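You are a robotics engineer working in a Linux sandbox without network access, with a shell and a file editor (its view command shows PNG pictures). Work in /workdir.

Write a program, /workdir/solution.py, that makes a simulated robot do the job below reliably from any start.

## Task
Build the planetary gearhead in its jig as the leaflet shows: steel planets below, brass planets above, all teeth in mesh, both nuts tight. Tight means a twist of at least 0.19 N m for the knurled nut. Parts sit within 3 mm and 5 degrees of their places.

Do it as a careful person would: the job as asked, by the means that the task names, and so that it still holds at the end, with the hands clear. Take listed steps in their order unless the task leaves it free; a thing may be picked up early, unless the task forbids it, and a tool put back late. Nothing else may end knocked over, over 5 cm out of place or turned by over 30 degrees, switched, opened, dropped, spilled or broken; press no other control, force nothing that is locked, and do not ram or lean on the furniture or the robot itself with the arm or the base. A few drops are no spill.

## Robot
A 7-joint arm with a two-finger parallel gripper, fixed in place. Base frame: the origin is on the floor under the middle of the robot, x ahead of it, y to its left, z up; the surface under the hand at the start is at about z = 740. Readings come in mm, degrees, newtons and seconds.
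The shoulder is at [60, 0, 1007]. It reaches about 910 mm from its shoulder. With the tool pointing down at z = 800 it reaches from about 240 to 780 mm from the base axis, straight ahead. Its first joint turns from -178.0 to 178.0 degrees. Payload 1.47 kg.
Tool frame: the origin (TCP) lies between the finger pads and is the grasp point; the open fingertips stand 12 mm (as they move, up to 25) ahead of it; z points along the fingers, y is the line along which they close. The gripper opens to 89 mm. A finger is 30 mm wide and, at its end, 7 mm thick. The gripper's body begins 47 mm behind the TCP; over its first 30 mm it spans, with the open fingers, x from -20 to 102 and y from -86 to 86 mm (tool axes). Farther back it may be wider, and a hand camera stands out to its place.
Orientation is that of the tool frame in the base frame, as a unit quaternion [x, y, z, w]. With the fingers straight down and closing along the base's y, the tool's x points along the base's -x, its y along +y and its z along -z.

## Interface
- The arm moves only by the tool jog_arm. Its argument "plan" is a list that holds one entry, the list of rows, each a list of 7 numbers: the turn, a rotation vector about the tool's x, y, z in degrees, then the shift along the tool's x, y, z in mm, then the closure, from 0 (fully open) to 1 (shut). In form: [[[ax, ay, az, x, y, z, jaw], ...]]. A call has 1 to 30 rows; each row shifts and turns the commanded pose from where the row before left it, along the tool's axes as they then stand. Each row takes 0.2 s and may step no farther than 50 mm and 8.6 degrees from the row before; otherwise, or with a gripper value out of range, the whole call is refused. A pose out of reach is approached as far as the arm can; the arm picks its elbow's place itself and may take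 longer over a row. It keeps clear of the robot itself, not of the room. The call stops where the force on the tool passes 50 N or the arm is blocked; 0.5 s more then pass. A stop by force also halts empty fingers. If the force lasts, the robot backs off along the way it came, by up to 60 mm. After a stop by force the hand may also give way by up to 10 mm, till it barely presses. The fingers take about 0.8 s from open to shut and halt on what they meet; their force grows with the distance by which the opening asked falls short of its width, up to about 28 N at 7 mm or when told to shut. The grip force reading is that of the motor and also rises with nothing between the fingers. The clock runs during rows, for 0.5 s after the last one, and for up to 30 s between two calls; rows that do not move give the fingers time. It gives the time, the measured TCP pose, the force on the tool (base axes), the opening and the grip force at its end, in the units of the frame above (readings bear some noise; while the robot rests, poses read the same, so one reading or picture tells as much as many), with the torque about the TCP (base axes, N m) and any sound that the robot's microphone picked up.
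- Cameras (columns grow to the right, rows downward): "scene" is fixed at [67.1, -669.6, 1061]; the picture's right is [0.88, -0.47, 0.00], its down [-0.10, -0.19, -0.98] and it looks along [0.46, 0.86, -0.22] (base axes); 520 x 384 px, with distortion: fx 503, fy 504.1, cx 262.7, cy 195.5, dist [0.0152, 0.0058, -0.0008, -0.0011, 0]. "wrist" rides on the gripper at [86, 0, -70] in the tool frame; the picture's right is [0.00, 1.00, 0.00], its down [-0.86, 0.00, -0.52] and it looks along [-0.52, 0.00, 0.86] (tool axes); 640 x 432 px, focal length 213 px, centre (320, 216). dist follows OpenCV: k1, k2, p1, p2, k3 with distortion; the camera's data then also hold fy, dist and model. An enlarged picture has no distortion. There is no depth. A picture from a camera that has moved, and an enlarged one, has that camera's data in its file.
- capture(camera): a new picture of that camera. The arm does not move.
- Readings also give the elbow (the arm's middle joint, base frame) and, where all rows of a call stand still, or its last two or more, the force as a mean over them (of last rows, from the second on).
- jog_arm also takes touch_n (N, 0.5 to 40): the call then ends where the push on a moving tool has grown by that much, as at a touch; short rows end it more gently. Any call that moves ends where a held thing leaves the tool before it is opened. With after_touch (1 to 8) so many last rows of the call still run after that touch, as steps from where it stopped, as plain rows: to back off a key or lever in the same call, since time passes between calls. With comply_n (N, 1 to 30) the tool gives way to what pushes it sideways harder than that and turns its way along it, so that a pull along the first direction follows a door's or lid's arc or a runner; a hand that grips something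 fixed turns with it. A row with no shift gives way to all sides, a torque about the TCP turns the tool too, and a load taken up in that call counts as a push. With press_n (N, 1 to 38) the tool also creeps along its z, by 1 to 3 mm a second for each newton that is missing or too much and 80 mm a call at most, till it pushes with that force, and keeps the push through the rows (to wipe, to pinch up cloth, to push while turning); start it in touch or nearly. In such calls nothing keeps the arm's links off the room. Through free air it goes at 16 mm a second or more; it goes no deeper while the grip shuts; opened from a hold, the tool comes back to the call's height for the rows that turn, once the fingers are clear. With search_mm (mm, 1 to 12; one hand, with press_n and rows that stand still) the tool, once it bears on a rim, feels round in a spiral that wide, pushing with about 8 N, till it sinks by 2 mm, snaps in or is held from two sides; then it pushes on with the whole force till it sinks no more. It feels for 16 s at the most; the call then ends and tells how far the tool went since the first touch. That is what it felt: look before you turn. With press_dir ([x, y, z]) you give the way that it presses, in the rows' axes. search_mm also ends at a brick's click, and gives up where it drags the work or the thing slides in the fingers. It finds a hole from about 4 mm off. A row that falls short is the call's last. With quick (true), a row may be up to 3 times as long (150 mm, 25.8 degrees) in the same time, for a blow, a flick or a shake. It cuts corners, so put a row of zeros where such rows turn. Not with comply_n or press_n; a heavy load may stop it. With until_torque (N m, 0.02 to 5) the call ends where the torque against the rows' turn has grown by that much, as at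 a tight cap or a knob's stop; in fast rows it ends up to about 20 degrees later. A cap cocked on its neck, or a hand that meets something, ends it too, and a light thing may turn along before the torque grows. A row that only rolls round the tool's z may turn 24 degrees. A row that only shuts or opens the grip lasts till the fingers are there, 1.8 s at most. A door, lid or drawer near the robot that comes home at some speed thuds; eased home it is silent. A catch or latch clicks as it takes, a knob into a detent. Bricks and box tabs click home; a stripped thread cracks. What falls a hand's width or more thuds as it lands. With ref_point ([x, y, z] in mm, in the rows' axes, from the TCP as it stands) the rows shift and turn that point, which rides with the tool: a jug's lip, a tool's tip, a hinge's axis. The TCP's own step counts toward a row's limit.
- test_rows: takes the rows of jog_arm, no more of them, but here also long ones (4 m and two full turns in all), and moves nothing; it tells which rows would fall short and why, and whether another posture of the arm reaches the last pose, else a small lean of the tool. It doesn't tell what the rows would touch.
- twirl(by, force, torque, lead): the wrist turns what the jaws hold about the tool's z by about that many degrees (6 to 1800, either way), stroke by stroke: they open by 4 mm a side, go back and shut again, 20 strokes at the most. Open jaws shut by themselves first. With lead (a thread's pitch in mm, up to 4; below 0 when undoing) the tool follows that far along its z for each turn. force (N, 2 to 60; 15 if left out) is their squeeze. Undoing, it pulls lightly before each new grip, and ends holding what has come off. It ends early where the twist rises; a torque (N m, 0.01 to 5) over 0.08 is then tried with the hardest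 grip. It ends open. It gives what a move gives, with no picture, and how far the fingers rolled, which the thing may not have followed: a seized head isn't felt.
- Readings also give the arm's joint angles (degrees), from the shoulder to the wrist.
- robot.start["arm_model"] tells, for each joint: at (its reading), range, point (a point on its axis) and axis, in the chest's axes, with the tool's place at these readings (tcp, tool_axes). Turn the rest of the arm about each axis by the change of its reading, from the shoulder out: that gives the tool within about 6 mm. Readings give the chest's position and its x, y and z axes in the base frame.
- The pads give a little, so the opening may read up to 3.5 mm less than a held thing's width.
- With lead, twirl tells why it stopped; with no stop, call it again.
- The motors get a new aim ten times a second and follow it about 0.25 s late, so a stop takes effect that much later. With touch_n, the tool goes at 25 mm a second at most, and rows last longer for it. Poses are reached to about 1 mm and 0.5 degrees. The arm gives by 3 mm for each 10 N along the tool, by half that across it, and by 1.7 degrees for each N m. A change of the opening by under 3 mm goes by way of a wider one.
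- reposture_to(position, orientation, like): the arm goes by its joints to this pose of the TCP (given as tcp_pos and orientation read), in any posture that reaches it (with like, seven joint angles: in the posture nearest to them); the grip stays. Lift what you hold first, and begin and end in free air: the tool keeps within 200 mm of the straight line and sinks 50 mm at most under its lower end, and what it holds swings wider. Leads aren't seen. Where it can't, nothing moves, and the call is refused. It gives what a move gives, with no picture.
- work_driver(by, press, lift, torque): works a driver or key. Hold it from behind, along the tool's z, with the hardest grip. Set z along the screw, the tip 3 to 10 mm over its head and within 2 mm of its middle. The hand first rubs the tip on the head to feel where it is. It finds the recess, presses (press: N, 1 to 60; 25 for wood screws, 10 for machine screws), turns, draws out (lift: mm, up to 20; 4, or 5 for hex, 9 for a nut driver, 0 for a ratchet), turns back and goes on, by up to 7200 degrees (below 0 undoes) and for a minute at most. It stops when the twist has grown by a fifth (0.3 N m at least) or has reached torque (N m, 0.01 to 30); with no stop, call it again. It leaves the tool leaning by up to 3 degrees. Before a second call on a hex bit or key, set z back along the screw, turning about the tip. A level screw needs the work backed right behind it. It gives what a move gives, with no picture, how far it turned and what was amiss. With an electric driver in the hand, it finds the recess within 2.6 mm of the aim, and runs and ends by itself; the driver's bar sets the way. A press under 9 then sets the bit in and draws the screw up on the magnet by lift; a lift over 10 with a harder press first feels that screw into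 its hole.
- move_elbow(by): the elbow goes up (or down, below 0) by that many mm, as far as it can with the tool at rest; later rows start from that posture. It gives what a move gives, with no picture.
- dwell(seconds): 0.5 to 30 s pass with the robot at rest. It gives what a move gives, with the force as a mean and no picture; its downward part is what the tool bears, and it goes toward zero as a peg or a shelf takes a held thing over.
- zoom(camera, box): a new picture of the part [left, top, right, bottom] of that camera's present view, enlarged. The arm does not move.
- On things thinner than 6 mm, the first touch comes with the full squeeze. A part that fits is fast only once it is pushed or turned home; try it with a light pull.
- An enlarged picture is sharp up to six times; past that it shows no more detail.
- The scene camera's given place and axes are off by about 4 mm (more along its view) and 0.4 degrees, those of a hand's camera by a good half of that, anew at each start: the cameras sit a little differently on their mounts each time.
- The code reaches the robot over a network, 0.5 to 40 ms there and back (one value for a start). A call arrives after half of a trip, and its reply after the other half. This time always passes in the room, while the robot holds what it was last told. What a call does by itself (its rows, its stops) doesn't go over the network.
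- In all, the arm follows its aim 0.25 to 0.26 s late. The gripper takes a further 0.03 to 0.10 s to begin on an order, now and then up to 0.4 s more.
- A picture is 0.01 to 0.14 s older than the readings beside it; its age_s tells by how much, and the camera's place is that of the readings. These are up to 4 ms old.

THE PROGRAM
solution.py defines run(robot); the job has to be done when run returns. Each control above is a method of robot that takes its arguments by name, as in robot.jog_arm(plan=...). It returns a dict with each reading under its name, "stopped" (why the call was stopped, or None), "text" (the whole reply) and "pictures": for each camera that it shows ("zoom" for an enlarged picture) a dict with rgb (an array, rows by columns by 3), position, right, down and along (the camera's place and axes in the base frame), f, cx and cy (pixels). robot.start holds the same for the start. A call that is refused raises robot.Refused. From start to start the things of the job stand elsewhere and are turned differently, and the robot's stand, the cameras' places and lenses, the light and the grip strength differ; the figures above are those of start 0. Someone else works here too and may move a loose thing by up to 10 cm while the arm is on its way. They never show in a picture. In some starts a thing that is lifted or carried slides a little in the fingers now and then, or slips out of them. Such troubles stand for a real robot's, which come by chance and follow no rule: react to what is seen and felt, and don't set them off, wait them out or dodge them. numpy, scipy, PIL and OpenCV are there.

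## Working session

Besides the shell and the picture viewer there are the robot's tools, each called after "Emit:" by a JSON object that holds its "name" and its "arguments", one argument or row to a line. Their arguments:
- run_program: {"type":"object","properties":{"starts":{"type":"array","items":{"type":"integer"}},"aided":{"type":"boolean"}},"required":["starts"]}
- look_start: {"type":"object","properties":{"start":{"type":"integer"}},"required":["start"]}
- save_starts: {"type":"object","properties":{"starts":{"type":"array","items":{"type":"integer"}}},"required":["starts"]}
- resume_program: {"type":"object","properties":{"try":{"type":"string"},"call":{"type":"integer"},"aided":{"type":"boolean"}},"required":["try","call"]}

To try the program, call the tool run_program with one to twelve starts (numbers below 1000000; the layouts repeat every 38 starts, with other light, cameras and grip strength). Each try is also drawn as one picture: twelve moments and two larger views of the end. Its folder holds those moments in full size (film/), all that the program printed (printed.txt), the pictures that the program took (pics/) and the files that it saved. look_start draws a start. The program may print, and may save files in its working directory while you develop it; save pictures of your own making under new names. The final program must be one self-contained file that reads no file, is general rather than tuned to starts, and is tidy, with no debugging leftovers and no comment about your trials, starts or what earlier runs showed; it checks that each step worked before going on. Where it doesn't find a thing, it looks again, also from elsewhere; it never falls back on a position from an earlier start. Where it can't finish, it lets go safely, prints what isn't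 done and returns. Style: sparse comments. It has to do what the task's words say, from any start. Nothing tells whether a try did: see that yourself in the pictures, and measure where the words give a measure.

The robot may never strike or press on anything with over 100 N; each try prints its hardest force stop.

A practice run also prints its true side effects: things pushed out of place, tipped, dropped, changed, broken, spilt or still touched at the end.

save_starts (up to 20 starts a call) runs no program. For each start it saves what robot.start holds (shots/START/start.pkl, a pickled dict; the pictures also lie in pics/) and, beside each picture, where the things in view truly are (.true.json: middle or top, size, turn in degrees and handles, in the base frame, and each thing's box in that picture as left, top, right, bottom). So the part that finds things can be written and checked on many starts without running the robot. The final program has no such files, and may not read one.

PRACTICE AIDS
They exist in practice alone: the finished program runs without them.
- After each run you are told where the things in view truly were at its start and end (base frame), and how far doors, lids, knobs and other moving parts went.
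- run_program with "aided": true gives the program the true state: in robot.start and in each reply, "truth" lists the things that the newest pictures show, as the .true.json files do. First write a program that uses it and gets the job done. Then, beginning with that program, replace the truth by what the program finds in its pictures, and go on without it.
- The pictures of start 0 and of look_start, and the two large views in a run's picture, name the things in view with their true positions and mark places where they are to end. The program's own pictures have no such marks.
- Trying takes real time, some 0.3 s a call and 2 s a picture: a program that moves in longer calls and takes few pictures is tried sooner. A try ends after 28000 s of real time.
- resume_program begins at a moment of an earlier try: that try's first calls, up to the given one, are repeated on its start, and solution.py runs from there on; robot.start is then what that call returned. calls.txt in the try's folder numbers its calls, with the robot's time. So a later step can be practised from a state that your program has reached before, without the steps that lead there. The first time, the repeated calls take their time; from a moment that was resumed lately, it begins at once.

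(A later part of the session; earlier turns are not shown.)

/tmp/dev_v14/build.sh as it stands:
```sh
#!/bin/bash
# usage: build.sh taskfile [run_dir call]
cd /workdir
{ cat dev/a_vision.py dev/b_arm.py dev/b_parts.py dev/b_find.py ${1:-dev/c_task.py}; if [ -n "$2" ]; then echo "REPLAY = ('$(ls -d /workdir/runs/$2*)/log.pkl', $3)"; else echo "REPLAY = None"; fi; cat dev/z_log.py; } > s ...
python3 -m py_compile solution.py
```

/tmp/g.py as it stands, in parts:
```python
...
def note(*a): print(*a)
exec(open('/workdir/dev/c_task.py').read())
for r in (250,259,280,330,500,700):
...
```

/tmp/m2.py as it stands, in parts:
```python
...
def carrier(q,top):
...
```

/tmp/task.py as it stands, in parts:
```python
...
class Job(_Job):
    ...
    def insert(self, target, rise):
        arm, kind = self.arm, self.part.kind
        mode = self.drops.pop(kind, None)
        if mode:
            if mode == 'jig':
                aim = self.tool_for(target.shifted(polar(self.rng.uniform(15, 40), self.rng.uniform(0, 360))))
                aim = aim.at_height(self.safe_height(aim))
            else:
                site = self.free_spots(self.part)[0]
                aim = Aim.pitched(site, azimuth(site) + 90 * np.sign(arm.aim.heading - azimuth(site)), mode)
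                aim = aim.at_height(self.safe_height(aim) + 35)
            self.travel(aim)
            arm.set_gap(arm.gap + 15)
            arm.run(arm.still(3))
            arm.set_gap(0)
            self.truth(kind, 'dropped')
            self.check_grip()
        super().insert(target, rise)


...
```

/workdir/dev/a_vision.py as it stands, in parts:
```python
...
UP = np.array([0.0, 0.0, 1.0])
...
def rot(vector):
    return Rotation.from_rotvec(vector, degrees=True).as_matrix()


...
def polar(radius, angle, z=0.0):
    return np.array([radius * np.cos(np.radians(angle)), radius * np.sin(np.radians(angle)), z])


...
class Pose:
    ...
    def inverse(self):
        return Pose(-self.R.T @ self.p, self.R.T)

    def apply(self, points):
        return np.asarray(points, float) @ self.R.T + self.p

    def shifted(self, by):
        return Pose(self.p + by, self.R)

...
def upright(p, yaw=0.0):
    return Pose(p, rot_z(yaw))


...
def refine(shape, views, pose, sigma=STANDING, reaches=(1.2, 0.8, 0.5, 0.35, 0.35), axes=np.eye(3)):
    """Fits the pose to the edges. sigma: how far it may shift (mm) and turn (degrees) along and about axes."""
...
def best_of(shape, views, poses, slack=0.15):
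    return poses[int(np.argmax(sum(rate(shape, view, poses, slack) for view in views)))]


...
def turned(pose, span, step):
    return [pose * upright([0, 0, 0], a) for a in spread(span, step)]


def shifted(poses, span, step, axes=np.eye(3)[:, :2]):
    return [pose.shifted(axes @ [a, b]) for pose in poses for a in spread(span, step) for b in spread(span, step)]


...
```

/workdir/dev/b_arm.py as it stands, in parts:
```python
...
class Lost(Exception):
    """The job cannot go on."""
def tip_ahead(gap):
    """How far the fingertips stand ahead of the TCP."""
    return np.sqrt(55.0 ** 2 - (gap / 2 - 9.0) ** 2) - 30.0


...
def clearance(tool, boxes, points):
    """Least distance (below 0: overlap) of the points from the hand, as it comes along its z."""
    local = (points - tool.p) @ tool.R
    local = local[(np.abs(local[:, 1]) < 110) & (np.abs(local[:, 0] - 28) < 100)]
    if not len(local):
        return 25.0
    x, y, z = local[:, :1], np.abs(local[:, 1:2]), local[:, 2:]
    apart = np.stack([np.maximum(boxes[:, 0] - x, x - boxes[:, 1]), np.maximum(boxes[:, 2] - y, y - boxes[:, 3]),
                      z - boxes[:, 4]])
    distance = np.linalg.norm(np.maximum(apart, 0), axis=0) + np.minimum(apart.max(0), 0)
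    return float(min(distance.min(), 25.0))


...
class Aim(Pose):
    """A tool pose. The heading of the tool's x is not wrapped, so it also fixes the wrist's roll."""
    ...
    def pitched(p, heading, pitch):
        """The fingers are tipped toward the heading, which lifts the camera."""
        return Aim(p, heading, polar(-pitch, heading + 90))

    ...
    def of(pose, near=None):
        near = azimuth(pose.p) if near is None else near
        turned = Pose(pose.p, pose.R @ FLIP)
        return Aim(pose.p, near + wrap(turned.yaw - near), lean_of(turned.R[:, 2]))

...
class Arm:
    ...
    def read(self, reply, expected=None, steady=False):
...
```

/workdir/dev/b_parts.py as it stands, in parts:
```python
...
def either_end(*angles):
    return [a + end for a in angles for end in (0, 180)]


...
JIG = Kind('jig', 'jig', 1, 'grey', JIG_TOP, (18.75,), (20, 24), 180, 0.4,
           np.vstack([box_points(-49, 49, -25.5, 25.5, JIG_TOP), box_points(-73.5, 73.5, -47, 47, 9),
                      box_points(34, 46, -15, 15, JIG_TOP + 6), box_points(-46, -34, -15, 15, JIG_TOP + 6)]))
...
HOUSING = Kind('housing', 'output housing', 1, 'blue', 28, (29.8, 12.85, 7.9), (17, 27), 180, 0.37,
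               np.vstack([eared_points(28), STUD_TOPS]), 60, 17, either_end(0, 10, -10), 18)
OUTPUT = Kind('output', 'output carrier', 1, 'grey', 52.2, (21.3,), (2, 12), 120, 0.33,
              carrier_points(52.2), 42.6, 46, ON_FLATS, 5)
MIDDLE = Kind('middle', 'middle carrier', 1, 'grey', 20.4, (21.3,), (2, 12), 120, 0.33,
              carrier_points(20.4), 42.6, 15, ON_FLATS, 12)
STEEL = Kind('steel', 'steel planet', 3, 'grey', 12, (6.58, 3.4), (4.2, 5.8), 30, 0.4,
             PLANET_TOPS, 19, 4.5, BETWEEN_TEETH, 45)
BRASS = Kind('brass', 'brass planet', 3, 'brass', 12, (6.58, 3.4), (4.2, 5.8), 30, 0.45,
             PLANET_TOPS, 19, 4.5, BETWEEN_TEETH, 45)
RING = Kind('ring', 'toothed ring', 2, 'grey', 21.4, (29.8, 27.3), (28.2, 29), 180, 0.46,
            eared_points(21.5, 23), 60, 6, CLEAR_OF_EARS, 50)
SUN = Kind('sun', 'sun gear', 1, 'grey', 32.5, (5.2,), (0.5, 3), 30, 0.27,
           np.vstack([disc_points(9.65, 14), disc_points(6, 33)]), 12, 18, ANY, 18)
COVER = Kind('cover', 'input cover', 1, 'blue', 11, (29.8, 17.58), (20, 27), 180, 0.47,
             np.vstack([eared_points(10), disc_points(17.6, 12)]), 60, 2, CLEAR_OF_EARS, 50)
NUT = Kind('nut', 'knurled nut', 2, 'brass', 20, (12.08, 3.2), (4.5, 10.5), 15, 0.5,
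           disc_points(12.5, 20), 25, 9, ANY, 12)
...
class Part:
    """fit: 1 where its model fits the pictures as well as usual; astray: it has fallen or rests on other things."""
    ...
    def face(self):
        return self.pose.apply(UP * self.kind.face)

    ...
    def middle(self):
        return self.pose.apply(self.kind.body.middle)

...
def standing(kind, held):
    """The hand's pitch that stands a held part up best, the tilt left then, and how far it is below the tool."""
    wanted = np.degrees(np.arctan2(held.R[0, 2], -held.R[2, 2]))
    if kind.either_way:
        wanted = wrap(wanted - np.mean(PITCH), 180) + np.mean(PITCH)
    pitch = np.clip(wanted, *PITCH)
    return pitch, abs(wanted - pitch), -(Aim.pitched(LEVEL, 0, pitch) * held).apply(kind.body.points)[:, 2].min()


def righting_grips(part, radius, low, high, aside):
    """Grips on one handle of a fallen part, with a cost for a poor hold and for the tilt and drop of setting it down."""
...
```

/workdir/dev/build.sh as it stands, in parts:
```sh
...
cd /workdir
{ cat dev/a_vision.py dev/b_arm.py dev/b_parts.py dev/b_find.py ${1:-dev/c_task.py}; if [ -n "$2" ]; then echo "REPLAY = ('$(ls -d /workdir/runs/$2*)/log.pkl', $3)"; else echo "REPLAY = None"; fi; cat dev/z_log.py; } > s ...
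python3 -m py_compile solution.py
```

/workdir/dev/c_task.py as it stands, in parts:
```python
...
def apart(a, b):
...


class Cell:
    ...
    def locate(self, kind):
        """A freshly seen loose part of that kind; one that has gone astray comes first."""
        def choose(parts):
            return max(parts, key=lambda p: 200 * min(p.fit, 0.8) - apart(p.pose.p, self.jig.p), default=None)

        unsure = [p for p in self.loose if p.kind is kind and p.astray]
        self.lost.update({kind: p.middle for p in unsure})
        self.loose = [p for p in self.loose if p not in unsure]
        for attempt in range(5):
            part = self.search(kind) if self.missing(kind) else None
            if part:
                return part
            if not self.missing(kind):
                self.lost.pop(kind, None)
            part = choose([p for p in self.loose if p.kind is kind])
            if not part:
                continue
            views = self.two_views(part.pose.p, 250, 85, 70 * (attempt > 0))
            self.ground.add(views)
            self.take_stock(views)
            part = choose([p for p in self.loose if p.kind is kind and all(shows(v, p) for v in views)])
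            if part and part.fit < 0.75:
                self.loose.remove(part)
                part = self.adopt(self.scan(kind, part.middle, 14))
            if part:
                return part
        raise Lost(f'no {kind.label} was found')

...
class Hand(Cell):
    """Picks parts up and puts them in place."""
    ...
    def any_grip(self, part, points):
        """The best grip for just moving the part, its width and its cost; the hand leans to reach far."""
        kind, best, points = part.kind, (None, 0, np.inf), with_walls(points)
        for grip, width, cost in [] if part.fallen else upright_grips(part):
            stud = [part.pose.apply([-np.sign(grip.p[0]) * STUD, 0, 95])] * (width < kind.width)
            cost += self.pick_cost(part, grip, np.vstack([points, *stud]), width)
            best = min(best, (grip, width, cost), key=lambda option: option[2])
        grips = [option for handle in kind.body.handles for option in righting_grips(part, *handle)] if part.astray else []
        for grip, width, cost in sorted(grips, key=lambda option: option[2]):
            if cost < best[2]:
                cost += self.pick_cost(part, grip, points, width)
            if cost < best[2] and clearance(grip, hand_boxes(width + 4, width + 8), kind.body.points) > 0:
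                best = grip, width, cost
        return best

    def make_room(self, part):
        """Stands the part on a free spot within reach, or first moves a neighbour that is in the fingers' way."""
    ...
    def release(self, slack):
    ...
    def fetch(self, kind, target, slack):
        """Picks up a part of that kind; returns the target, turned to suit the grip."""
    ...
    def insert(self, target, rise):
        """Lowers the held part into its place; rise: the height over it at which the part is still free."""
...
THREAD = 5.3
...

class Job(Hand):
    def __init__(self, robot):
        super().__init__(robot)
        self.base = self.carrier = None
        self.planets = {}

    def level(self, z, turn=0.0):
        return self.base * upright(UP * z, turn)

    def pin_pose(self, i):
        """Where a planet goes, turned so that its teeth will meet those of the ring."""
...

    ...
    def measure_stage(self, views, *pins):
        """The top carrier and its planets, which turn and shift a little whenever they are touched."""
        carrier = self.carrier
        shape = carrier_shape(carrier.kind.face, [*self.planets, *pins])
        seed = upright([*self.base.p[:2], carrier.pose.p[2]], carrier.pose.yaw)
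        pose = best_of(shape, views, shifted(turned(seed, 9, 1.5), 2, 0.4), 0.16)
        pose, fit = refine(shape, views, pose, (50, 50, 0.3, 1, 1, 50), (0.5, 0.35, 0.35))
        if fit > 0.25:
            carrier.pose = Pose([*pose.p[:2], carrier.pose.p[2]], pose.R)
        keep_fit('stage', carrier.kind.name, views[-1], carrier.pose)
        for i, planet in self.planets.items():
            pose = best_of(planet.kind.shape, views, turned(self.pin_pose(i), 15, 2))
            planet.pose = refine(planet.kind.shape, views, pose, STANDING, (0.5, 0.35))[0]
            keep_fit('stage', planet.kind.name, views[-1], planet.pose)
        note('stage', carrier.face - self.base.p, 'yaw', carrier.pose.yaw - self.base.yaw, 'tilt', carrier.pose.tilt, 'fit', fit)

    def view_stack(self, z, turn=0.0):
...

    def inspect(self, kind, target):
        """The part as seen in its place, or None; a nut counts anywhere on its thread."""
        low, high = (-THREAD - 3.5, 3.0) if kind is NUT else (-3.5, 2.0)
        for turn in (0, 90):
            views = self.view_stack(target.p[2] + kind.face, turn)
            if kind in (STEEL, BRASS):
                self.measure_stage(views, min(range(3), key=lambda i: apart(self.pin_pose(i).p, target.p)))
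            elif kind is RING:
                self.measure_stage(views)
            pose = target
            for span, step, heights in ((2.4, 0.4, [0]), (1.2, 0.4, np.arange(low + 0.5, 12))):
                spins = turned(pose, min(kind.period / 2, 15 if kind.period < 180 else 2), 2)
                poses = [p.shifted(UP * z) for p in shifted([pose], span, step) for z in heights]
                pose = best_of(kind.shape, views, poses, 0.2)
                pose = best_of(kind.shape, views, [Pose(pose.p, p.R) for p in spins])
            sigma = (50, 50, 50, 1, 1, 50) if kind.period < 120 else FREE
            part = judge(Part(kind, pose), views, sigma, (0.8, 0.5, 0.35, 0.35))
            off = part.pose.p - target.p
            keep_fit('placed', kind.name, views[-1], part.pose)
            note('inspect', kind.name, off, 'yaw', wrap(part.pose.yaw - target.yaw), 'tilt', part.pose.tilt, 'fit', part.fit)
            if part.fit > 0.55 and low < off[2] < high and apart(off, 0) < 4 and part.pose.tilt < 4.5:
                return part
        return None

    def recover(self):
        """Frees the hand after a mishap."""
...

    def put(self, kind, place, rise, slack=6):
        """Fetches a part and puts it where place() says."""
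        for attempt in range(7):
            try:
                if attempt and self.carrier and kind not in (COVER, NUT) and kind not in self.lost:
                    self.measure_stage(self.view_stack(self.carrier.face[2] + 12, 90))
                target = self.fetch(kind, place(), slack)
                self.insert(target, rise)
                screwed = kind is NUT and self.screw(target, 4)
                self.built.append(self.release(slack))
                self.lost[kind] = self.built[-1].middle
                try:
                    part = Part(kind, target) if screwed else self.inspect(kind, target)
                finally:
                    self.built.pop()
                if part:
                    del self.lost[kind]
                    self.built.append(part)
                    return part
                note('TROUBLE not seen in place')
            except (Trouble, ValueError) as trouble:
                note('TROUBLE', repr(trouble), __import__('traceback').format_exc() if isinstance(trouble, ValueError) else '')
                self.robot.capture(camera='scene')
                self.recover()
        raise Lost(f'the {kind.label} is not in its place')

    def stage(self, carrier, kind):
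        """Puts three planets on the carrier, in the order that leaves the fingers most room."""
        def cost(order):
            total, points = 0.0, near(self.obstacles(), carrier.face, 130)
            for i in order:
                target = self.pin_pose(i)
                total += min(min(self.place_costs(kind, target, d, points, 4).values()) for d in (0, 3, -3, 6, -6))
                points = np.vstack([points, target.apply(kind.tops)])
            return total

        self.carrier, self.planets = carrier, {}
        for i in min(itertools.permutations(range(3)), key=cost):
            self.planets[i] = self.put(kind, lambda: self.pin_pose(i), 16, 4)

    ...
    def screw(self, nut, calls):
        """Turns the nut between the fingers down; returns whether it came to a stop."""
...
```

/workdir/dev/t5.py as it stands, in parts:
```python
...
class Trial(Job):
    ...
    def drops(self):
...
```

```bash
cd /workdir; python3 - <<'E'
def sub(f,a,b):
    s=open(f).read();assert s.count(a)==1,(f,a,s.count(a));open(f,'w').write(s.replace(a,b))
def between(f,a,b,new):
    s=open(f).read();i=s.index(a);j=s.index(b,i);open(f,'w').write(s[:i]+new+s[j:])
f='dev/c_task.py'
sub(f,'"""A freshly seen loose part of that kind; one that has gone astray comes first."""','"""A freshly seen loose part of that kind; a missing one is looked for first."""')
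between(f,"        seed = upright([*self.base.p[:2], carrier.pose.p[2]], carrier.pose.yaw)","        if fit > 0.25:",'''        seed = upright([*self.base.p[:2], carrier.pose.p[2]], carrier.pose.yaw)
        fits = [refine(shape, views, best_of(shape, views, shifted(turned(start, 9, 1.5), 2, 0.4), 0.16),
                       (50, 50, 0.3, 1, 1, 50), (0.5, 0.35, 0.35))
                for start in (seed, best_of(shape, views, turned(seed, 58, 2), 0.6))]
        pose, fit = fits[fits[1][1] > 1.1 * fits[0][1]]
''')
between(f,"    def inspect(self, kind, target):","            elif kind is RING:",'''    def inspect(self, kind, target):
        """The part as seen in its place, or None."""
        for turn in (0, 90):
            views = self.view_stack(target.p[2] + kind.face, turn)
            if kind in (STEEL, BRASS):
                pin = min(range(3), key=lambda i: apart(self.pin_pose(i).p, target.p))
                self.measure_stage(views, pin)
                target = self.pin_pose(pin)
''')
sub(f,"(1.2, 0.4, np.arange(low + 0.5, 12))","(1.2, 0.4, np.arange(leeway(kind)[0] + 0.5, 12))")
sub(f,'''            off = part.pose.p - target.p
''','')
sub(f,"note('inspect', kind.name, off,","note('inspect', kind.name, part.pose.p - target.p,")
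sub(f,"            if part.fit > 0.55 and low < off[2] < high and apart(off, 0) < 4 and part.pose.tilt < 4.5:\n","            if part.fit > 0.55 and in_place(part, target):\n")
sub(f,'''class Job(Hand):''','''def leeway(kind):
    """How far a part may seem below and above its place; a nut counts anywhere on its thread."""
    return (-THREAD - 3.5, 3.0) if kind is NUT else (-3.5, 2.0)


def in_place(part, target):
    (low, high), off = leeway(part.kind), part.pose.p - target.p
    return low < off[2] < high and apart(off, 0) < 4 and part.pose.tilt < 4.5


class Job(Hand):''')
between(f,"    def put(self, kind, place","    def stage(self",'''    def retrieve(self, kind, target):
        """Gets a lost part back onto the bench; returns it instead if it turns out to be in its place."""
        part = self.inspect(kind, target) if apart(self.lost[kind], target.p) < 15 else None
        part = part or self.locate(kind)
        if in_place(part, target):
            self.loose = [p for p in self.loose if p is not part]
            return Part(kind, part.pose)
        if part.astray:
            self.make_room(part)
        return None

    def mount(self, kind, target, rise, slack):
        """Fetches a part and puts it in; returns it as seen there afterwards, or None."""
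        target = self.fetch(kind, target, slack)
        self.insert(target, rise)
        screwed = kind is NUT and self.screw(target, 4)
        self.built.append(self.release(slack))
        self.lost[kind] = self.built[-1].middle
        try:
            return Part(kind, target) if screwed else self.inspect(kind, target)
        finally:
            self.built.pop()

    def put(self, kind, place, rise, slack=6):
        """Gets a part of that kind to where place() says, whatever goes wrong on the way."""
        for attempt in range(9):
            try:
                part = self.retrieve(kind, place()) if attempt and kind in self.lost else None
                if not part and attempt and self.carrier and kind not in (COVER, NUT):
                    self.measure_stage(self.view_stack(self.carrier.face[2] + 12, 90))
                part = part or self.mount(kind, place(), rise, slack)
                if part:
                    self.lost.pop(kind, None)
                    self.built.append(part)
                    return part
                note('TROUBLE not seen in place')
            except (Trouble, ValueError) as trouble:
                note('TROUBLE', repr(trouble), __import__('traceback').format_exc() if isinstance(trouble, ValueError) else '')
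                self.robot.capture(camera='scene')
                self.recover()
        raise Lost(f'the {kind.label} is not in its place')

''')
f='dev/t6.py'
sub(f,"        mode = self.drops.pop(kind, None)\n","        mode = self.drops[kind].pop(0) if self.drops.get(kind) else None\n")
sub(f,"self.rng.uniform(15, 40)","self.rng.uniform(10, 55)")
E
cat > /tmp/d.py <<'E'
J = 'jig'
DROPS = {(729, 372): {STEEL: [J, 0, J], SUN: [J], BRASS: [0, 0, J]}, (732, 298): {BRASS: [J, 0, J], NUT: [J, 0, J]},
         (591, 447): {STEEL: [0, 0, J], NUT: [J], COVER: [J]}, (650, 202): {OUTPUT: [J], MIDDLE: [J], SUN: [J]}}
E
cat dev/c_task.py dev/t6.py /tmp/d.py > /tmp/task.py; dev/build.sh /tmp/task.py; python3 dev/undef.py; cat /tmp/g.py | head -40
```

```text
exec(open('/workdir/dev/lib.py').read())
def note(*a): print(*a)
exec(open('/workdir/dev/c_task.py').read())
for r in (250,259,280,330,500,700):
    print(r,[ (round(Aim([60+r,0,z],0).bend()),round(Aim([60+r,0,z],0).stretch())) for z in (765,800,900)])
class A: gap=20
h=Hand.__new__(Hand);h.jig=None;h.failed=[]
for k,tilt in ((NUT,90),(HOUSING,46),(HOUSING,90),(RING,25)):
  for u in (0,60,90,150,180):
    if tilt==180 and u: continue
    R=rot(polar(tilt,u+90));p=Part(k,Pose([520,0,740-(k.body.points@R[2]).min()],R));t=time.time()
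    g,w,c=h.any_grip(p,np.array([[900,0,740.]]))
    if g is None: print(k.name,tilt,u,'none');continue
    a=Aim.of(p.pose*g);pitch,left,below=standing(k,g.inverse())
    print(k.name,tilt,u,'cost %.2f head %.0f lean %.0f'%(c,a.heading,np.linalg.norm(a.lean)),'waist',g.inverse().apply(UP*np.mean(k.body.handles[0][1:3]))-UP*tip_ahead(w),'low %.1f'%(lowest(a,hand_boxes(w,w+8))-740),'pitch %.0f left %.0f drop %.1f'%(pitch,left,-below-lowest(Aim.pitched(LEVEL,0,pitch),hand_boxes(w,w+8))),'%.1fs'%(time.time()-t))
for r in (360,450,550,620):
    print(r,[[round(Aim.pitched([60+r,0,765],90,p).bend()),round(Aim.pitched([60+r,0,765],90,p).stretch()),Aim.pitched([60+r,0,765],90,p).in_reach()] for p in (-36,20,45,62)])
```

```bash
cd /workdir; cat > /tmp/g2.py <<'E'
exec(open('/workdir/dev/lib.py').read())
def note(*a): print(*a)
exec(open('/workdir/dev/c_task.py').read())
h=Hand.__new__(Hand);h.jig=upright([560,60,740],20);h.failed=[];J=h.jig
lev=lambda z,t=0:J*upright(UP*(54+z),t)
low=[Part(JIG,J),Part(HOUSING,J*upright(UP*26)),Part(OUTPUT,lev(-44,24))]
full=low+[Part(RING,lev(0)),Part(RING,lev(21.5)),Part(COVER,lev(43)),Part(SUN,lev(29))]
def case(k,tilt,u,x,y,z,things):
    R=J.R@rot(polar(tilt,u+90));m=J.apply([x,y,z-((k.body.points-k.body.middle)@R[2]).min()]);p=Part(k,Pose(m-R@k.body.middle,R),astray=True);t=time.time()
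    g,w,c=h.any_grip(p,np.vstack([q.tops for q in things]))
    if g is None: print(k.name,tilt,u,x,y,'none');return
    a=Aim.of(p.pose*g);pitch,left,below=standing(k,g.inverse())
    print(k.name,'tilt',tilt,u,'at',x,y,z,'cost %.2f head %.0f lean %.0f'%(c,a.heading-20,np.linalg.norm(a.lean)),'mid',g.inverse().apply(k.body.middle)-UP*tip_ahead(w),'pitch %.0f left %.0f'%(pitch,left),'%.1fs'%(time.time()-t),flush=True)
case(STEEL,0,0,0,36,8,low);case(STEEL,90,0,10,36,8,low);case(STEEL,90,90,10,33,8,low);case(STEEL,0,0,62,10,8,low)
case(STEEL,0,0,0,0,62.2,low);case(STEEL,90,30,0,0,62.2,low)
case(BRASS,0,0,0,37,8,full);case(NUT,0,0,0,40,8,full);case(NUT,90,0,0,39,8,full);case(NUT,90,90,0,38,8,full);case(NUT,180,0,30,40,8,full);case(SUN,101,0,0,38,8,full);case(NUT,90,0,0,19,109,full)
E
OMP_NUM_THREADS=1 timeout 560 python3 /tmp/g2.py
```

```text
steel tilt 0 0 at 0 36 8 cost 1.82 head 90 lean 3 mid [-12.   0.  -3.] pitch -3 left 0 61.4s
steel tilt 90 0 at 10 36 8 cost 69.42 head 4 lean 33 mid [-12.  -0.  -3.] pitch -36 left 39 10.2s
steel tilt 90 90 at 10 33 8 cost 2.10 head 90 lean 15 mid [-12.  -0.  -3.] pitch 62 left 13 19.9s
steel tilt 0 0 at 62 10 8 cost 3.62 head -0 lean 9 mid [-12.  -0.  -3.] pitch -9 left 0 53.7s
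steel tilt 0 0 at 0 0 62.2 cost 1.45 head 30 lean 3 mid [-12.   0.  -3.] pitch -3 left 0 117.1s
steel tilt 90 30 at 0 0 62.2 cost 1.85 head 30 lean 3 mid [-12.  -0.  -3.] pitch 62 left 25 32.4s
brass tilt 0 0 at 0 37 8 cost 2.85 head 90 lean 9 mid [-6.  0. -3.] pitch -9 left 0 83.1s
nut tilt 0 0 at 0 40 8 cost 0.23 head 90 lean 15 mid [-7.84 -0.   -0.65] pitch -15 left 0 128.0s
nut tilt 90 0 at 0 39 8 cost 72.64 head -7 lean 39 mid [ 7.99  0.   -0.96] pitch 62 left 1 18.2s
nut tilt 90 90 at 0 38 8 cost 0.36 head 90 lean 27 mid [-13.01   0.    -0.96] pitch 62 left 1 1.7s
```

```bash
cd /workdir; python3 - <<'E'
def sub(f,a,b):
    s=open(f).read();assert s.count(a)==1,(f,a,s.count(a));open(f,'w').write(s.replace(a,b))
f='dev/b_parts.py'
sub(f,'''    wanted = np.degrees(np.arctan2(held.R[0, 2], -held.R[2, 2]))
''','''    wanted = np.degrees(np.arctan2(held.R[0, 2], -held.R[2, 2])) * (abs(held.R[1, 2]) < 0.8)
''')
s=open(f).read().rstrip('\n')
s+='''


def end_grips(part):
    """Grips across the ends of a small lying part, which serve only to get it into the open."""
    axis, length = part.pose.R[:, 2], 2 * part.kind.body.middle[2]
    if part.kind.radius < 13 and abs(axis[2]) < 0.25:
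        across = either_end(np.degrees(np.arctan2(axis[1], axis[0])) + 90)
        for heading, pitch, x, depth in itertools.product(across, range(-36, 37, 6), range(-12, 13, 3), (0, 3, 6)):
            aim = Aim.pitched(part.middle, heading, pitch) * Pose([x, 0, depth - tip_ahead(length)])
            yield part.pose.inverse() * aim, length, 1.2 + 0.03 * (abs(x) - depth) + 0.002 * abs(pitch)


def stray_grips(part):
    return [option for handle in part.kind.body.handles for option in righting_grips(part, *handle)] + list(end_grips(part))


'''
open(f,'w').write(s)
f='dev/c_task.py'
sub(f,'''        grips = [option for handle in kind.body.handles for option in righting_grips(part, *handle)] if part.astray else []
        for grip, width, cost in sorted(grips, key=lambda option: option[2]):''','''        for grip, width, cost in sorted(stray_grips(part), key=lambda option: option[2]) if part.astray else []:''')
f='dev/b_arm.py'
sub(f,'''    local = local[(np.abs(local[:, 1]) < 110) & (np.abs(local[:, 0] - 28) < 100)]
''','''    local = local[(np.abs(local[:, 1]) < 110) & (np.abs(local[:, 0] - 28) < 100)]
    local = local[(local[:, 2] < -20) | (np.abs(local[:, 0]) < 25 + boxes[boxes[:, 4] > -45, :2].__abs__().max())]
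''')
s=open(f).read().replace("boxes[boxes[:, 4] > -45, :2].__abs__().max()","np.abs(boxes[boxes[:, 4] > -45, :2]).max()");open(f,'w').write(s)
s=open('/tmp/g2.py').read()
s=s[:s.index('case(STEEL,0,0,0,36')]+'case(STEEL,90,0,10,36,8,low);case(NUT,90,0,0,39,8,full);case(NUT,180,0,30,40,8,full);case(SUN,101,0,0,38,8,full);case(NUT,90,0,0,19,109,full);case(STEEL,0,0,0,0,62.2,low)\n'
open('/tmp/g2.py','w').write(s)
E
OMP_NUM_THREADS=1 timeout 560 python3 /tmp/g2.py
```

```text
steel tilt 90 0 at 10 36 8 cost 2.00 head -90 lean 18 mid [12.  0.  0.] pitch 0 left 0 12.9s
nut tilt 90 0 at 0 39 8 cost 1.62 head 90 lean 12 mid [-12.   0.  -3.] pitch 0 left 0 21.6s
nut tilt 180 0 at 30 40 8 cost 3.40 head 75 lean 3 mid [-12.24   0.    -7.49] pitch 62 left 115 59.9s
sun tilt 101 0 at 0 38 8 cost 1.66 head 90 lean 12 mid [-9.  0. -0.] pitch 0 left 0 21.9s
nut tilt 90 0 at 0 19 109 cost 0.70 head -4 lean 31 mid [ 1.99 -0.   -0.96] pitch 62 left 1 4.5s
steel tilt 0 0 at 0 0 62.2 cost 1.45 head 30 lean 3 mid [-12.   0.  -3.] pitch -3 left 0 90.6s
```

```bash
cd /workdir; cat dev/c_task.py dev/t6.py /tmp/d.py > /tmp/task.py; dev/build.sh /tmp/task.py; python3 dev/undef.py; cp /tmp/d.py dev/d18.py
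```

```text
(no output)
```

Emit:
{"name": "run_program", "arguments": {
  "starts": [10,13,8,5],
  "aided": true
}}

```text
start 10: the program ran to its end; ended at 820 s after 277 calls; force stops 0; side effects: none; picture: runs/018_start10/film.png
truly, at the start (base frame, mm): output housing middle [729.0, 372.0, 788.0], turned 44.0 degrees; output carrier middle [664.0, 227.0, 772.0], turned -149.0 degrees; middle carrier middle [540.0, 383.0, 756.0], turned 175.0 degrees; sun gear middle [475.0, 208.0, 756.0], turned -52.0 degrees; steel planet gear middle [759.0, -247.0, 746.0], turned -53.0 degrees; steel planet gear middle [773.0, -57.0, 746.0], turned -33.0 degrees; steel planet gear middle [514.0, 123.0, 746.0], turned -95.0 degrees; toothed ring middle [444.0, 5.0, 751.0], turned -114.0 degrees; brass planet gear middle [654.0, -23.0, 746.0], turned 130.0 degrees; brass planet gear middle [578.0, -153.0, 746.0], turned -81.0 degrees; brass planet gear middle [472.0, -204.0, 746.0], turned 48.0 degrees; toothed ring middle [671.0, -105.0, 751.0], turned 101.0 degrees; input cover middle [745.0, 39.0, 746.0], turned -57.0 degrees; knurled nut middle [562.0, -276.0, 750.0], turned -89.0 degrees; knurled nut middle [763.0, -190.0, 750.0], turned 16.0 degrees
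truly, at the end (base frame, mm): output housing middle [290.0, 222.0, 770.0], turned -73.0 degrees; output carrier middle [664.0, 227.0, 772.0], turned -149.0 degrees; middle carrier middle [540.0, 383.0, 756.0], turned 175.0 degrees; sun gear middle [475.0, 208.0, 756.0], turned -52.0 degrees; steel planet gear middle [759.0, -247.0, 746.0], turned -53.0 degrees; steel planet gear middle [773.0, -57.0, 746.0], turned -33.0 degrees; steel planet gear middle [514.0, 123.0, 746.0], turned -95.0 degrees; toothed ring middle [444.0, 5.0, 751.0], turned -114.0 degrees; brass planet gear middle [654.0, -23.0, 746.0], turned 130.0 degrees; brass planet gear middle [578.0, -153.0, 746.0], turned -81.0 degrees; brass planet gear middle [472.0, -204.0, 746.0], turned 48.0 degrees; toothed ring middle [671.0, -105.0, 751.0], turned 101.0 degrees; input cover middle [745.0, 39.0, 746.0], turned -57.0 degrees; knurled nut middle [562.0, -276.0, 750.0], turned -89.0 degrees; knurled nut middle [763.0, -190.0, 750.0], turned 16.0 degrees; carrier stand middle [565.0, 245.0, 752.0], turned -90.0 degrees
03.47 -59.77 752.  ] 43.11
[114] unwound [49.6, -5.3, 2.1, 112.8, 0.3, 72.4, 87.8]
[120] scan housing [295.65 231.92 752.  ] 43.11
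[124] unwound [13.9, -5.3, -2.3, 112.2, -0.4, 73.3, -42.2]
[130] scan housing [526.86  91.38 752.  ] 43.11
[152] stock 13 ['housing', 'steel', 'ring', 'cover', 'nut'] sun 0.98 ste 1.20 rin 1.03 sta 0.98 nut 0.92 bra 0.92 bra 0.85 out 0.81 mid 0.76 bra 0.71 rin 0.63 cov 0.63 ste 0.58
[154] unwound [-44.0, -5.4, -1.0, 112.6, 0.1, 72.9, 0.2]
[158] unwound [49.6, -5.3, 2.4, 112.5, 0.1, 72.9, 96.9]
[164] scan housing [303.08 231.12 752.  ] 43.11
[168] unwound [-4.8, -5.8, -0.4, 113.1, -0.3, 72.7, -50.1]
[174] scan housing [768.44 -61.44 752.  ] 43.11
[182] scan housing [525.5   91.22 752.  ] 43.11
[204] stock 15 ['housing'] sun 0.90 ste 1.33 nut 1.13 sta 1.10 bra 1.08 rin 1.05 bra 1.03 cov 0.95 rin 0.93 mid 0.88 out 0.81 bra 0.80 nut 0.77 ste 0.71 ste 0.65
[206] unwound [-45.8, -5.8, -2.8, 113.1, -0.2, 72.6, -93.6]
[212] unwound [6.5, -5.8, 5.6, 112.9, 0.5, 72.7, -33.2]
[216] scan housing [466.54  75.14 752.  ] 43.11
[224] scan housing [487.08  37.82 752.  ] 43.11
[246] stock 15 ['housing', 'steel'] sun 0.80 ste 1.20 sta 1.10 nut 1.08 cov 1.07 rin 1.06 out 0.96 mid 0.94 bra 0.92 bra 0.88 rin 0.86 bra 0.78 nut 0.71 ste 0.59 ste 0.58
[248] unwound [-39.9, -5.6, -1.1, 112.8, -0.1, 72.8, 93.8]
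[256] scan housing [603.87 -59.41 752.  ] 43.11
[260] unwound [48.8, -5.6, 2.8, 112.7, 0.4, 72.8, 87.8]
[266] scan housing [295.13 231.08 752.  ] 43.11
[270] unwound [12.1, -5.9, -0.6, 113.1, -0.2, 72.6, -42.2]
[276] scan housing [528.92  91.82 752.  ] 43.11
[276] Traceback (most recent call last):
  File "solution.py", line 2021, in run
    job.build()
    ~~~~~~~~~^^
  File "solution.py", line 2001, in build
    housing = self.put(HOUSING, lambda: self.jig.shifted(UP * 26), 22)
  File "solution.py", line 1902, in put
    part = part or self.mount(kind, place(), rise, slack)
                   ~~~~~~~~~~^^^^^^^^^^^^^^^^^^^^^^^^^^^^
  File "solution.py", line 1885, in mount
    target = self.fetch(kind, target, slack)
  File "solution.py", line 1723, in fetch
    part = self.locate(kind)
  File "solution.py", line 1516, in locate
    raise Lost(f'no {kind.label} was found')
<run_path>.Lost: no output housing was found

Not finished: no output housing was found. Not built in: output housing, output carrier, middle carrier, steel planet, brass planet, toothed ring, sun gear, input cover, knurled nut. The nuts may not be tight.
real 3308 s, cpu 2414

start 13: the program ran to its end; ended at 1694 s after 855 calls; force stops 0; side effects: none; picture: runs/018_start13/film.png
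truly, at the start (base frame, mm): output housing middle [732.0, 298.0, 788.0], turned -68.0 degrees; output carrier middle [651.0, 97.0, 772.0], turned -39.0 degrees; middle carrier middle [412.0, 169.0, 756.0], turned -76.0 degrees; sun gear middle [738.0, 108.0, 756.0], turned -63.0 degrees; steel planet gear middle [489.0, -209.0, 746.0], turned -28.0 degrees; steel planet gear middle [473.0, -294.0, 746.0], turned 141.0 degrees; steel planet gear middle [681.0, -226.0, 746.0], turned 107.0 degrees; toothed ring middle [695.0, -105.0, 751.0], turned -58.0 degrees; brass planet gear middle [594.0, 206.0, 746.0], turned 116.0 degrees; brass planet gear middle [524.0, -299.0, 746.0], turned 166.0 degrees; brass planet gear middle [640.0, -332.0, 746.0], turned 158.0 degrees; toothed ring middle [319.0, 17.0, 751.0], turned -163.0 degrees; input cover middle [453.0, 64.0, 746.0], turned 53.0 degrees; knurled nut middle [578.0, -167.0, 750.0], turned 139.0 degrees; knurled nut middle [546.0, -96.0, 750.0], turned 111.0 degrees
truly, at the end (base frame, mm): output housing middle [540.0, 50.0, 813.0], turned 89.0 degrees; sun gear middle [541.0, 51.0, 840.0], turned -150.0 degrees; toothed ring middle [540.0, 50.0, 826.0], turned -90.0 degrees; toothed ring middle [540.0, 50.0, 805.0], turned 90.0 degrees; input cover middle [540.0, 51.0, 843.0], turned 89.0 degrees; knurled nut middle [540.0, 10.0, 857.0], turned -146.0 degrees; knurled nut middle [540.0, 90.0, 857.0], turned -15.0 degrees; carrier stand middle [515.0, 245.0, 752.0], turned -90.0 degrees; leaflet middle [875.0, 13.0, 873.0], turned -91.0 degrees
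nut'] sta 1.15
[723] unwound [-38.7, -5.2, -2.4, 112.2, -0.1, 73.1, 93.7]
[731] unwound [12.1, -5.0, 1.6, 112.5, 0.0, 72.6, 36.6]
[733] scan nut [656.74  73.84 752.  ] 31.1 | [655.85  75.92 751.77] tilt 56 fit 1.10
[733] make room nut 0.03 -74.47 [-0.27 -0.07  0.  ] [-9.77 -0.   15.35] (np.float64(56.99999999999999), np.float64(0.0), np.float64(26.55836298351715)) 24.6
[735] before nut [653.52  84.22 746.28] [-0.1   0.24 -0.  ] 0.52 fit 1.3
[739] gripped [-0.1  -0.39 -0.44] 24.7 [-0.11  0.09 -0.05]
[740] hold nut [-0.58  0.08 -0.  ] 0.75
[745] set down [ 0.05 -0.41 -0.41] [657.5   56.   767.34] 96.0 [56.39  5.93  0.  ] [-42.1, 67.1, 45.1, 79.6, 13.1, 64.4, -115.9]
[748] TRUTH set down nut [([657.0, 62.0, 750.0], 0), ([540.0, 90.0, 857.0], 0)]
[750] unwound [2.1, -5.7, 1.3, 113.0, 0.1, 72.5, -92.2]
[754] stock 2 [] nut 1.03
[754] plan nut 0.01 0.0 195 0 75
[756] before nut [656.55  63.17 740.15] [-0.51 -0.3  -0.  ] -15.03 fit 0.98
[759] gripped [ 0.2  -0.28  0.09] 25.0 [-0.17  0.21  0.15]
[760] hold nut [-0.18 -0.19  0.  ] 1.0
[763] hand nut [0.04 0.01 0.  ] [-0.04  0.11  0.01] crisp 1.04 gap 25.0
[765] above [-0.23 -0.22 -0.  ] [ 0.23  0.35 -0.  ]
[766] insert nut 6.2 [-0.14 -0.22  6.2 ] [-0.6 -0.4 -1.1]  the force on the tool changed by
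[767] press {'comply_n': 1} -0.0 [-0.13 -0.52 -0.  ] [-0.87 -0.37  3.89] 
[768] hand nut [-0.14  0.    0.  ] [-0.01  0.16  0.01] crisp 1.07 gap 25.0
[770] twirl [ -0.06 -41.45  89.94] 38.0 ['fingers rolled: 1060.0', 'strokes: 7']
[772] twirl [ -0.76 -40.75  87.44] 38.0 ['fingers rolled: 900.0', 'strokes: 6']
[773] twirl [ -0.46 -40.85  86.54] 38.0 ['fingers rolled: 235.0', 'strokes: 4', 'stopped: the twist at the wrist rose to the torque asked for']
[779] inspect nut [ 0.4  -0.8  -6.66] yaw -16.06 tilt 0.09 fit 1.08
[789] wring 0 24.9 -48.06 [-0.01, -0.03, 0.12] 
[796] wring 1 24.8 -47.82 [0.01, 0.01, 0.05] 
[801] wring 2 25.2 -47.83 [0.02, 0.05, 0.12] 
[808] wring 3 24.9 -47.75 [-0.01, 0.01, 0.08] 
[813] wring 4 24.8 -47.88 [0.04, 0.0, 0.16] 
[818] wring 5 24.7 -43.58 [0.01, 0.01, -0.08] stopped in row 8: the torque grew by the amount asked; the c
[824] inspect nut [-0.55  0.04 -6.57] yaw -35.54 tilt 0.06 fit 0.86
[832] wring 0 24.6 -47.92 [-0.04, -0.05, 0.15] 
[837] wring 1 24.7 -48.05 [0.04, 0.03, 0.14] 
[842] wring 2 25.0 -47.66 [0.02, 0.0, 0.15] 
[847] wring 3 24.6 -47.67 [0.0, -0.01, 0.19] 
[852] wring 4 24.9 -45.06 [0.01, -0.03, -0.1] stopped in row 8: the torque grew by the amount asked; the c
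real 3222 s, cpu 409

start 8: the program ran to its end; ended at 1885 s after 900 calls; force stops 0; side effects: none; picture: runs/018_start8/film.png
truly, at the start (base frame, mm): output housing middle [591.0, 447.0, 788.0], turned 150.0 degrees; output carrier middle [436.0, -27.0, 772.0], turned 51.0 degrees; middle carrier middle [452.0, 178.0, 767.0], turned -149.0 degrees; sun gear middle [361.0, 366.0, 756.0], turned 61.0 degrees; steel planet gear middle [597.0, -73.0, 746.0], turned 30.0 degrees; steel planet gear middle [350.0, -52.0, 746.0], turned 72.0 degrees; steel planet gear middle [446.0, 133.0, 746.0], turned 70.0 degrees; toothed ring middle [668.0, 129.0, 751.0], turned 53.0 degrees; brass planet gear middle [586.0, -118.0, 746.0], turned 73.0 degrees; brass planet gear middle [636.0, -13.0, 746.0], turned 55.0 degrees; brass planet gear middle [631.0, -170.0, 746.0], turned 113.0 degrees; toothed ring middle [703.0, -63.0, 751.0], turned 87.0 degrees; input cover middle [708.0, 314.0, 746.0], turned 153.0 degrees; knurled nut middle [389.0, -229.0, 750.0], turned -40.0 degrees; knurled nut middle [768.0, -177.0, 750.0], turned -78.0 degrees; carrier stand middle [438.0, 254.0, 752.0], turned -114.0 degrees
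truly, at the end (base frame, mm): output housing middle [540.0, 50.0, 813.0], turned -91.0 degrees; sun gear middle [540.0, 50.0, 840.0], turned 16.0 degrees; toothed ring middle [540.0, 50.0, 805.0], turned -90.0 degrees; toothed ring middle [540.0, 50.0, 826.0], turned 90.0 degrees; input cover middle [540.0, 50.0, 841.0], turned -91.0 degrees; knurled nut middle [540.0, 90.0, 857.0], turned -10.0 degrees; knurled nut middle [540.0, 10.0, 857.0], turned -102.0 degrees; carrier stand middle [438.0, 254.0, 752.0], turned -114.0 degrees; leaflet middle [907.0, 43.0, 873.0], turned -93.0 degrees
 0.1] 
[695] wring 4 24.8 -47.74 [0.05, -0.04, 0.19] 
[700] wring 5 24.7 -39.93 [0.0, -0.01, -0.07] stopped in row 8: the torque grew by the amount asked; the c
[706] inspect nut [-0.13  0.09 -5.19] yaw 18.66 tilt 0.59 fit 0.79
[715] wring 0 24.8 -48.01 [0.04, 0.02, 0.08] 
[720] wring 1 24.7 -47.8 [-0.04, 0.01, 0.11] 
[725] wring 2 24.7 -48.11 [-0.02, -0.02, 0.09] 
[730] wring 3 24.8 -47.9 [0.03, 0.04, 0.11] 
[735] wring 4 24.9 -47.68 [-0.01, 0.02, 0.11] 
[740] wring 5 25.0 -47.96 [0.0, -0.02, 0.13] 
[747] wring 6 25.1 -47.79 [-0.03, 0.0, 0.11] 
[753] wring 7 24.9 -47.97 [0.0, -0.07, 0.04] 
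[759] wring 8 24.7 -47.54 [-0.05, 0.01, 0.15] 
[764] wring 9 24.7 -47.91 [0.01, 0.06, 0.1] 
[770] inspect nut [ 0.  -0.  -6.3] yaw 5.0 tilt 0.0 fit 0.0
[774] inspect nut [ 0.08  0.22 -5.13] yaw 6.02 tilt 0.79 fit 0.83
[778] twirl [ -0.58 -39.37  85.96] 38.0 ['fingers rolled: 900.0', 'strokes: 6']
[783] wring 0 24.9 -47.78 [0.02, -0.05, 0.05] 
[789] wring 1 24.7 -47.91 [0.04, -0.01, 0.11] 
[794] wring 2 24.8 -48.11 [-0.01, -0.01, 0.11] 
[799] wring 3 25.0 -47.56 [-0.07, 0.02, 0.11] 
[804] wring 4 24.6 -47.68 [-0.08, -0.04, 0.1] 
[809] wring 5 24.9 -47.71 [-0.04, 0.08, 0.08] 
[814] wring 6 24.8 -47.94 [-0.01, 0.03, 0.13] 
[819] wring 7 24.7 -47.97 [-0.07, 0.0, 0.06] 
[824] wring 8 24.7 -47.95 [0.05, 0.0, 0.12] 
[829] wring 9 24.7 -47.91 [-0.03, 0.0, 0.12] 
[835] inspect nut [ 0.  -0.4 -6.3] yaw 7.0 tilt 0.0 fit 0.0
[839] inspect nut [-0.08 -0.12 -5.9 ] yaw 10.24 tilt 0.46 fit 0.86
[845] twirl [ -0.88 -40.37  86.96] 37.8 ['fingers rolled: 370.0', 'strokes: 5', 'stopped: it turns too hard, or the strokes slip, at about 0.26 N m']
[851] wring 0 24.6 -48.01 [0.0, -0.05, 0.15] 
[856] wring 1 24.7 -47.91 [-0.11, 0.02, 0.11] 
[861] wring 2 24.9 -48.0 [-0.01, -0.04, 0.12] 
[866] wring 3 25.0 -47.67 [0.0, 0.02, 0.14] 
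[871] wring 4 24.8 -47.68 [0.06, -0.08, 0.05] 
[877] wring 5 24.7 -47.96 [0.03, 0.03, 0.08] 
[882] wring 6 24.7 -48.05 [-0.03, -0.01, 0.14] 
[887] wring 7 24.9 -47.81 [-0.01, 0.03, 0.15] 
[892] wring 8 25.1 -47.69 [-0.02, -0.01, 0.1] 
[897] wring 9 24.8 -47.65 [0.02, 0.05, 0.16] 
[899] Traceback (most recent call last):
  File "solution.py", line 2021, in run
    job.build()
    ~~~~~~~~~^^
  File "solution.py", line 2012, in build
    raise Lost('a nut did not bear the twist asked for')
<run_path>.Lost: a nut did not bear the twist asked for

Not finished: a nut did not bear the twist asked for. Not built in: nothing. The nuts may not be tight.
real 4359 s, cpu 222

start 5: the program ran to its end; ended at 3218 s after 1420 calls; force stops 0; side effects: none; picture: runs/018_start5/film.png
truly, at the start (base frame, mm): output housing middle [650.0, 202.0, 788.0], turned 171.0 degrees; output carrier middle [421.0, 327.0, 772.0], turned 133.0 degrees; middle carrier middle [596.0, 72.0, 756.0], turned -7.0 degrees; sun gear middle [394.0, 85.0, 756.0], turned 151.0 degrees; steel planet gear middle [448.0, -136.0, 746.0], turned 99.0 degrees; steel planet gear middle [401.0, -92.0, 746.0], turned -39.0 degrees; steel planet gear middle [285.0, -189.0, 746.0], turned 119.0 degrees; toothed ring middle [554.0, -466.0, 751.0], turned -23.0 degrees; brass planet gear middle [612.0, 118.0, 746.0], turned 172.0 degrees; brass planet gear middle [430.0, -429.0, 746.0], turned -35.0 degrees; brass planet gear middle [389.0, -418.0, 746.0], turned -149.0 degrees; toothed ring middle [751.0, -312.0, 751.0], turned -8.0 degrees; input cover middle [505.0, -219.0, 746.0], turned 42.0 degrees; knurled nut middle [394.0, -45.0, 750.0], turned 86.0 degrees; knurled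 nut middle [628.0, -242.0, 750.0], turned 41.0 degrees; carrier stand middle [515.0, 145.0, 752.0], turned -90.0 degrees
truly, at the end (base frame, mm): output housing middle [540.0, -51.0, 813.0], turned 90.0 degrees; sun gear middle [540.0, -51.0, 840.0], turned -171.0 degrees; toothed ring middle [540.0, -51.0, 826.0], turned -90.0 degrees; toothed ring middle [540.0, -51.0, 805.0], turned 90.0 degrees; input cover middle [540.0, -51.0, 843.0], turned 90.0 degrees; knurled nut middle [540.0, -91.0, 857.0], turned 119.0 degrees; knurled nut middle [540.0, -11.0, 857.0], turned 21.0 degrees; carrier stand middle [515.0, 145.0, 752.0], turned -90.0 degrees; leaflet middle [897.0, 38.0, 873.0], turned -86.0 degrees
 set down nut [([408.0, -93.0, 750.0], 0), ([628.0, -242.0, 750.0], 0)]
[1303] stock 3 [] nut 0.93
[1303] plan nut 0.02 0.01 315 0 -240
[1305] before nut [407.26 -92.27 740.15] [-0.39  0.09  0.  ] 0.11 fit 1.13
[1308] gripped [ 0.59  0.07 -0.31] 24.9 [ 0.07 -0.02  0.02]
[1309] hold nut [ 0.01 -0.18  0.  ] 1.08
[1312] hand nut [ 0.02 -0.05  0.  ] [0.15 0.03 0.01] crisp 0.96 gap 24.9
[1313] above [-0.4   0.23  0.24] [-0.31  0.18  0.  ]
[1314] insert nut 0.23 [-0.43  0.31  0.23] [ 0.3 -0.6  0.1]  the force on the tool changed by
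[1316] twirl [  0.16 -39.73  88.9 ] 38.0 ['fingers rolled: 1050.0', 'strokes: 7']
[1317] twirl [ -0.34 -39.43  86.2 ] 38.0 ['fingers rolled: 900.0', 'strokes: 6']
[1318] twirl [ -1.54 -39.33  85.3 ] 38.0 ['fingers rolled: 233.0', 'strokes: 5', 'stopped: the twist at the wrist rose to the torque asked for']
[1324] stock 2 [] nut 0.95
[1324] plan nut 0.01 0.0 330 0 -240
[1326] before nut [ 626.73 -241.54  740.14] [-0.43 -0.26 -0.  ] -0.21 fit 0.95
[1329] gripped [-0.28 -0.17 -0.2 ] 24.9 [-0.13  0.29  0.23]
[1330] hold nut [-0.62  0.72 -0.  ] 1.03
[1333] hand nut [-0.11  0.03  1.47] [-0.18 -0.1   0.01] crisp 1.04 gap 24.9
[1335] above [0.08 0.49 0.36] [-0.19 -0.32  0.  ]
[1336] insert nut 5.75 [0.07 0.21 5.75] [ 0.2  0.3 -0.5]  the force on the tool changed by
[1337] press {'comply_n': 1} -0.15 [-0.3   0.41 -0.15] [-1.28 -0.02  3.96] 
[1338] hand nut [-0.08 -0.03 -0.  ] [-0.03 -0.09  0.01] crisp 1.0 gap 24.9
[1340] twirl [-0.24 40.77 90.4 ] 37.9 ['fingers rolled: 1060.0', 'strokes: 7']
[1341] twirl [ 0.16 40.87 88.3 ] 37.9 ['fingers rolled: 900.0', 'strokes: 6']
[1342] twirl [ 0.06 41.07 88.1 ] 37.9 ['fingers rolled: 208.0', 'strokes: 4', 'stopped: the twist at the wrist rose to the torque asked for']
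[1348] inspect nut [-0.66  1.06 -6.03] yaw 9.29 tilt 0.56 fit 0.8
[1358] wring 0 24.9 -47.67 [0.05, -0.01, 0.15] 
[1363] wring 1 24.8 -47.77 [0.02, -0.04, 0.19] 
[1370] wring 2 24.5 -47.78 [-0.01, 0.01, 0.13] 
[1375] wring 3 24.7 -47.77 [-0.01, -0.03, 0.11] 
[1380] wring 4 25.0 -12.5 [0.11, 0.06, -0.09] stopped in row 3: the torque grew by the amount asked; the c
[1386] inspect nut [-0.1  -0.67 -3.58] yaw 3.09 tilt 0.28 fit 0.75
[1394] wring 0 24.8 -47.74 [0.0, -0.02, 0.15] 
[1400] wring 1 24.9 -47.67 [0.04, -0.02, 0.18] 
[1407] wring 2 24.8 -47.64 [0.01, -0.02, 0.14] 
[1412] wring 3 24.9 -47.81 [0.06, 0.0, 0.21] 
[1417] wring 4 24.5 -4.84 [0.0, 0.04, -0.13] stopped in row 3: the torque grew by the amount asked; the c
real 6966 s, cpu 2736
```

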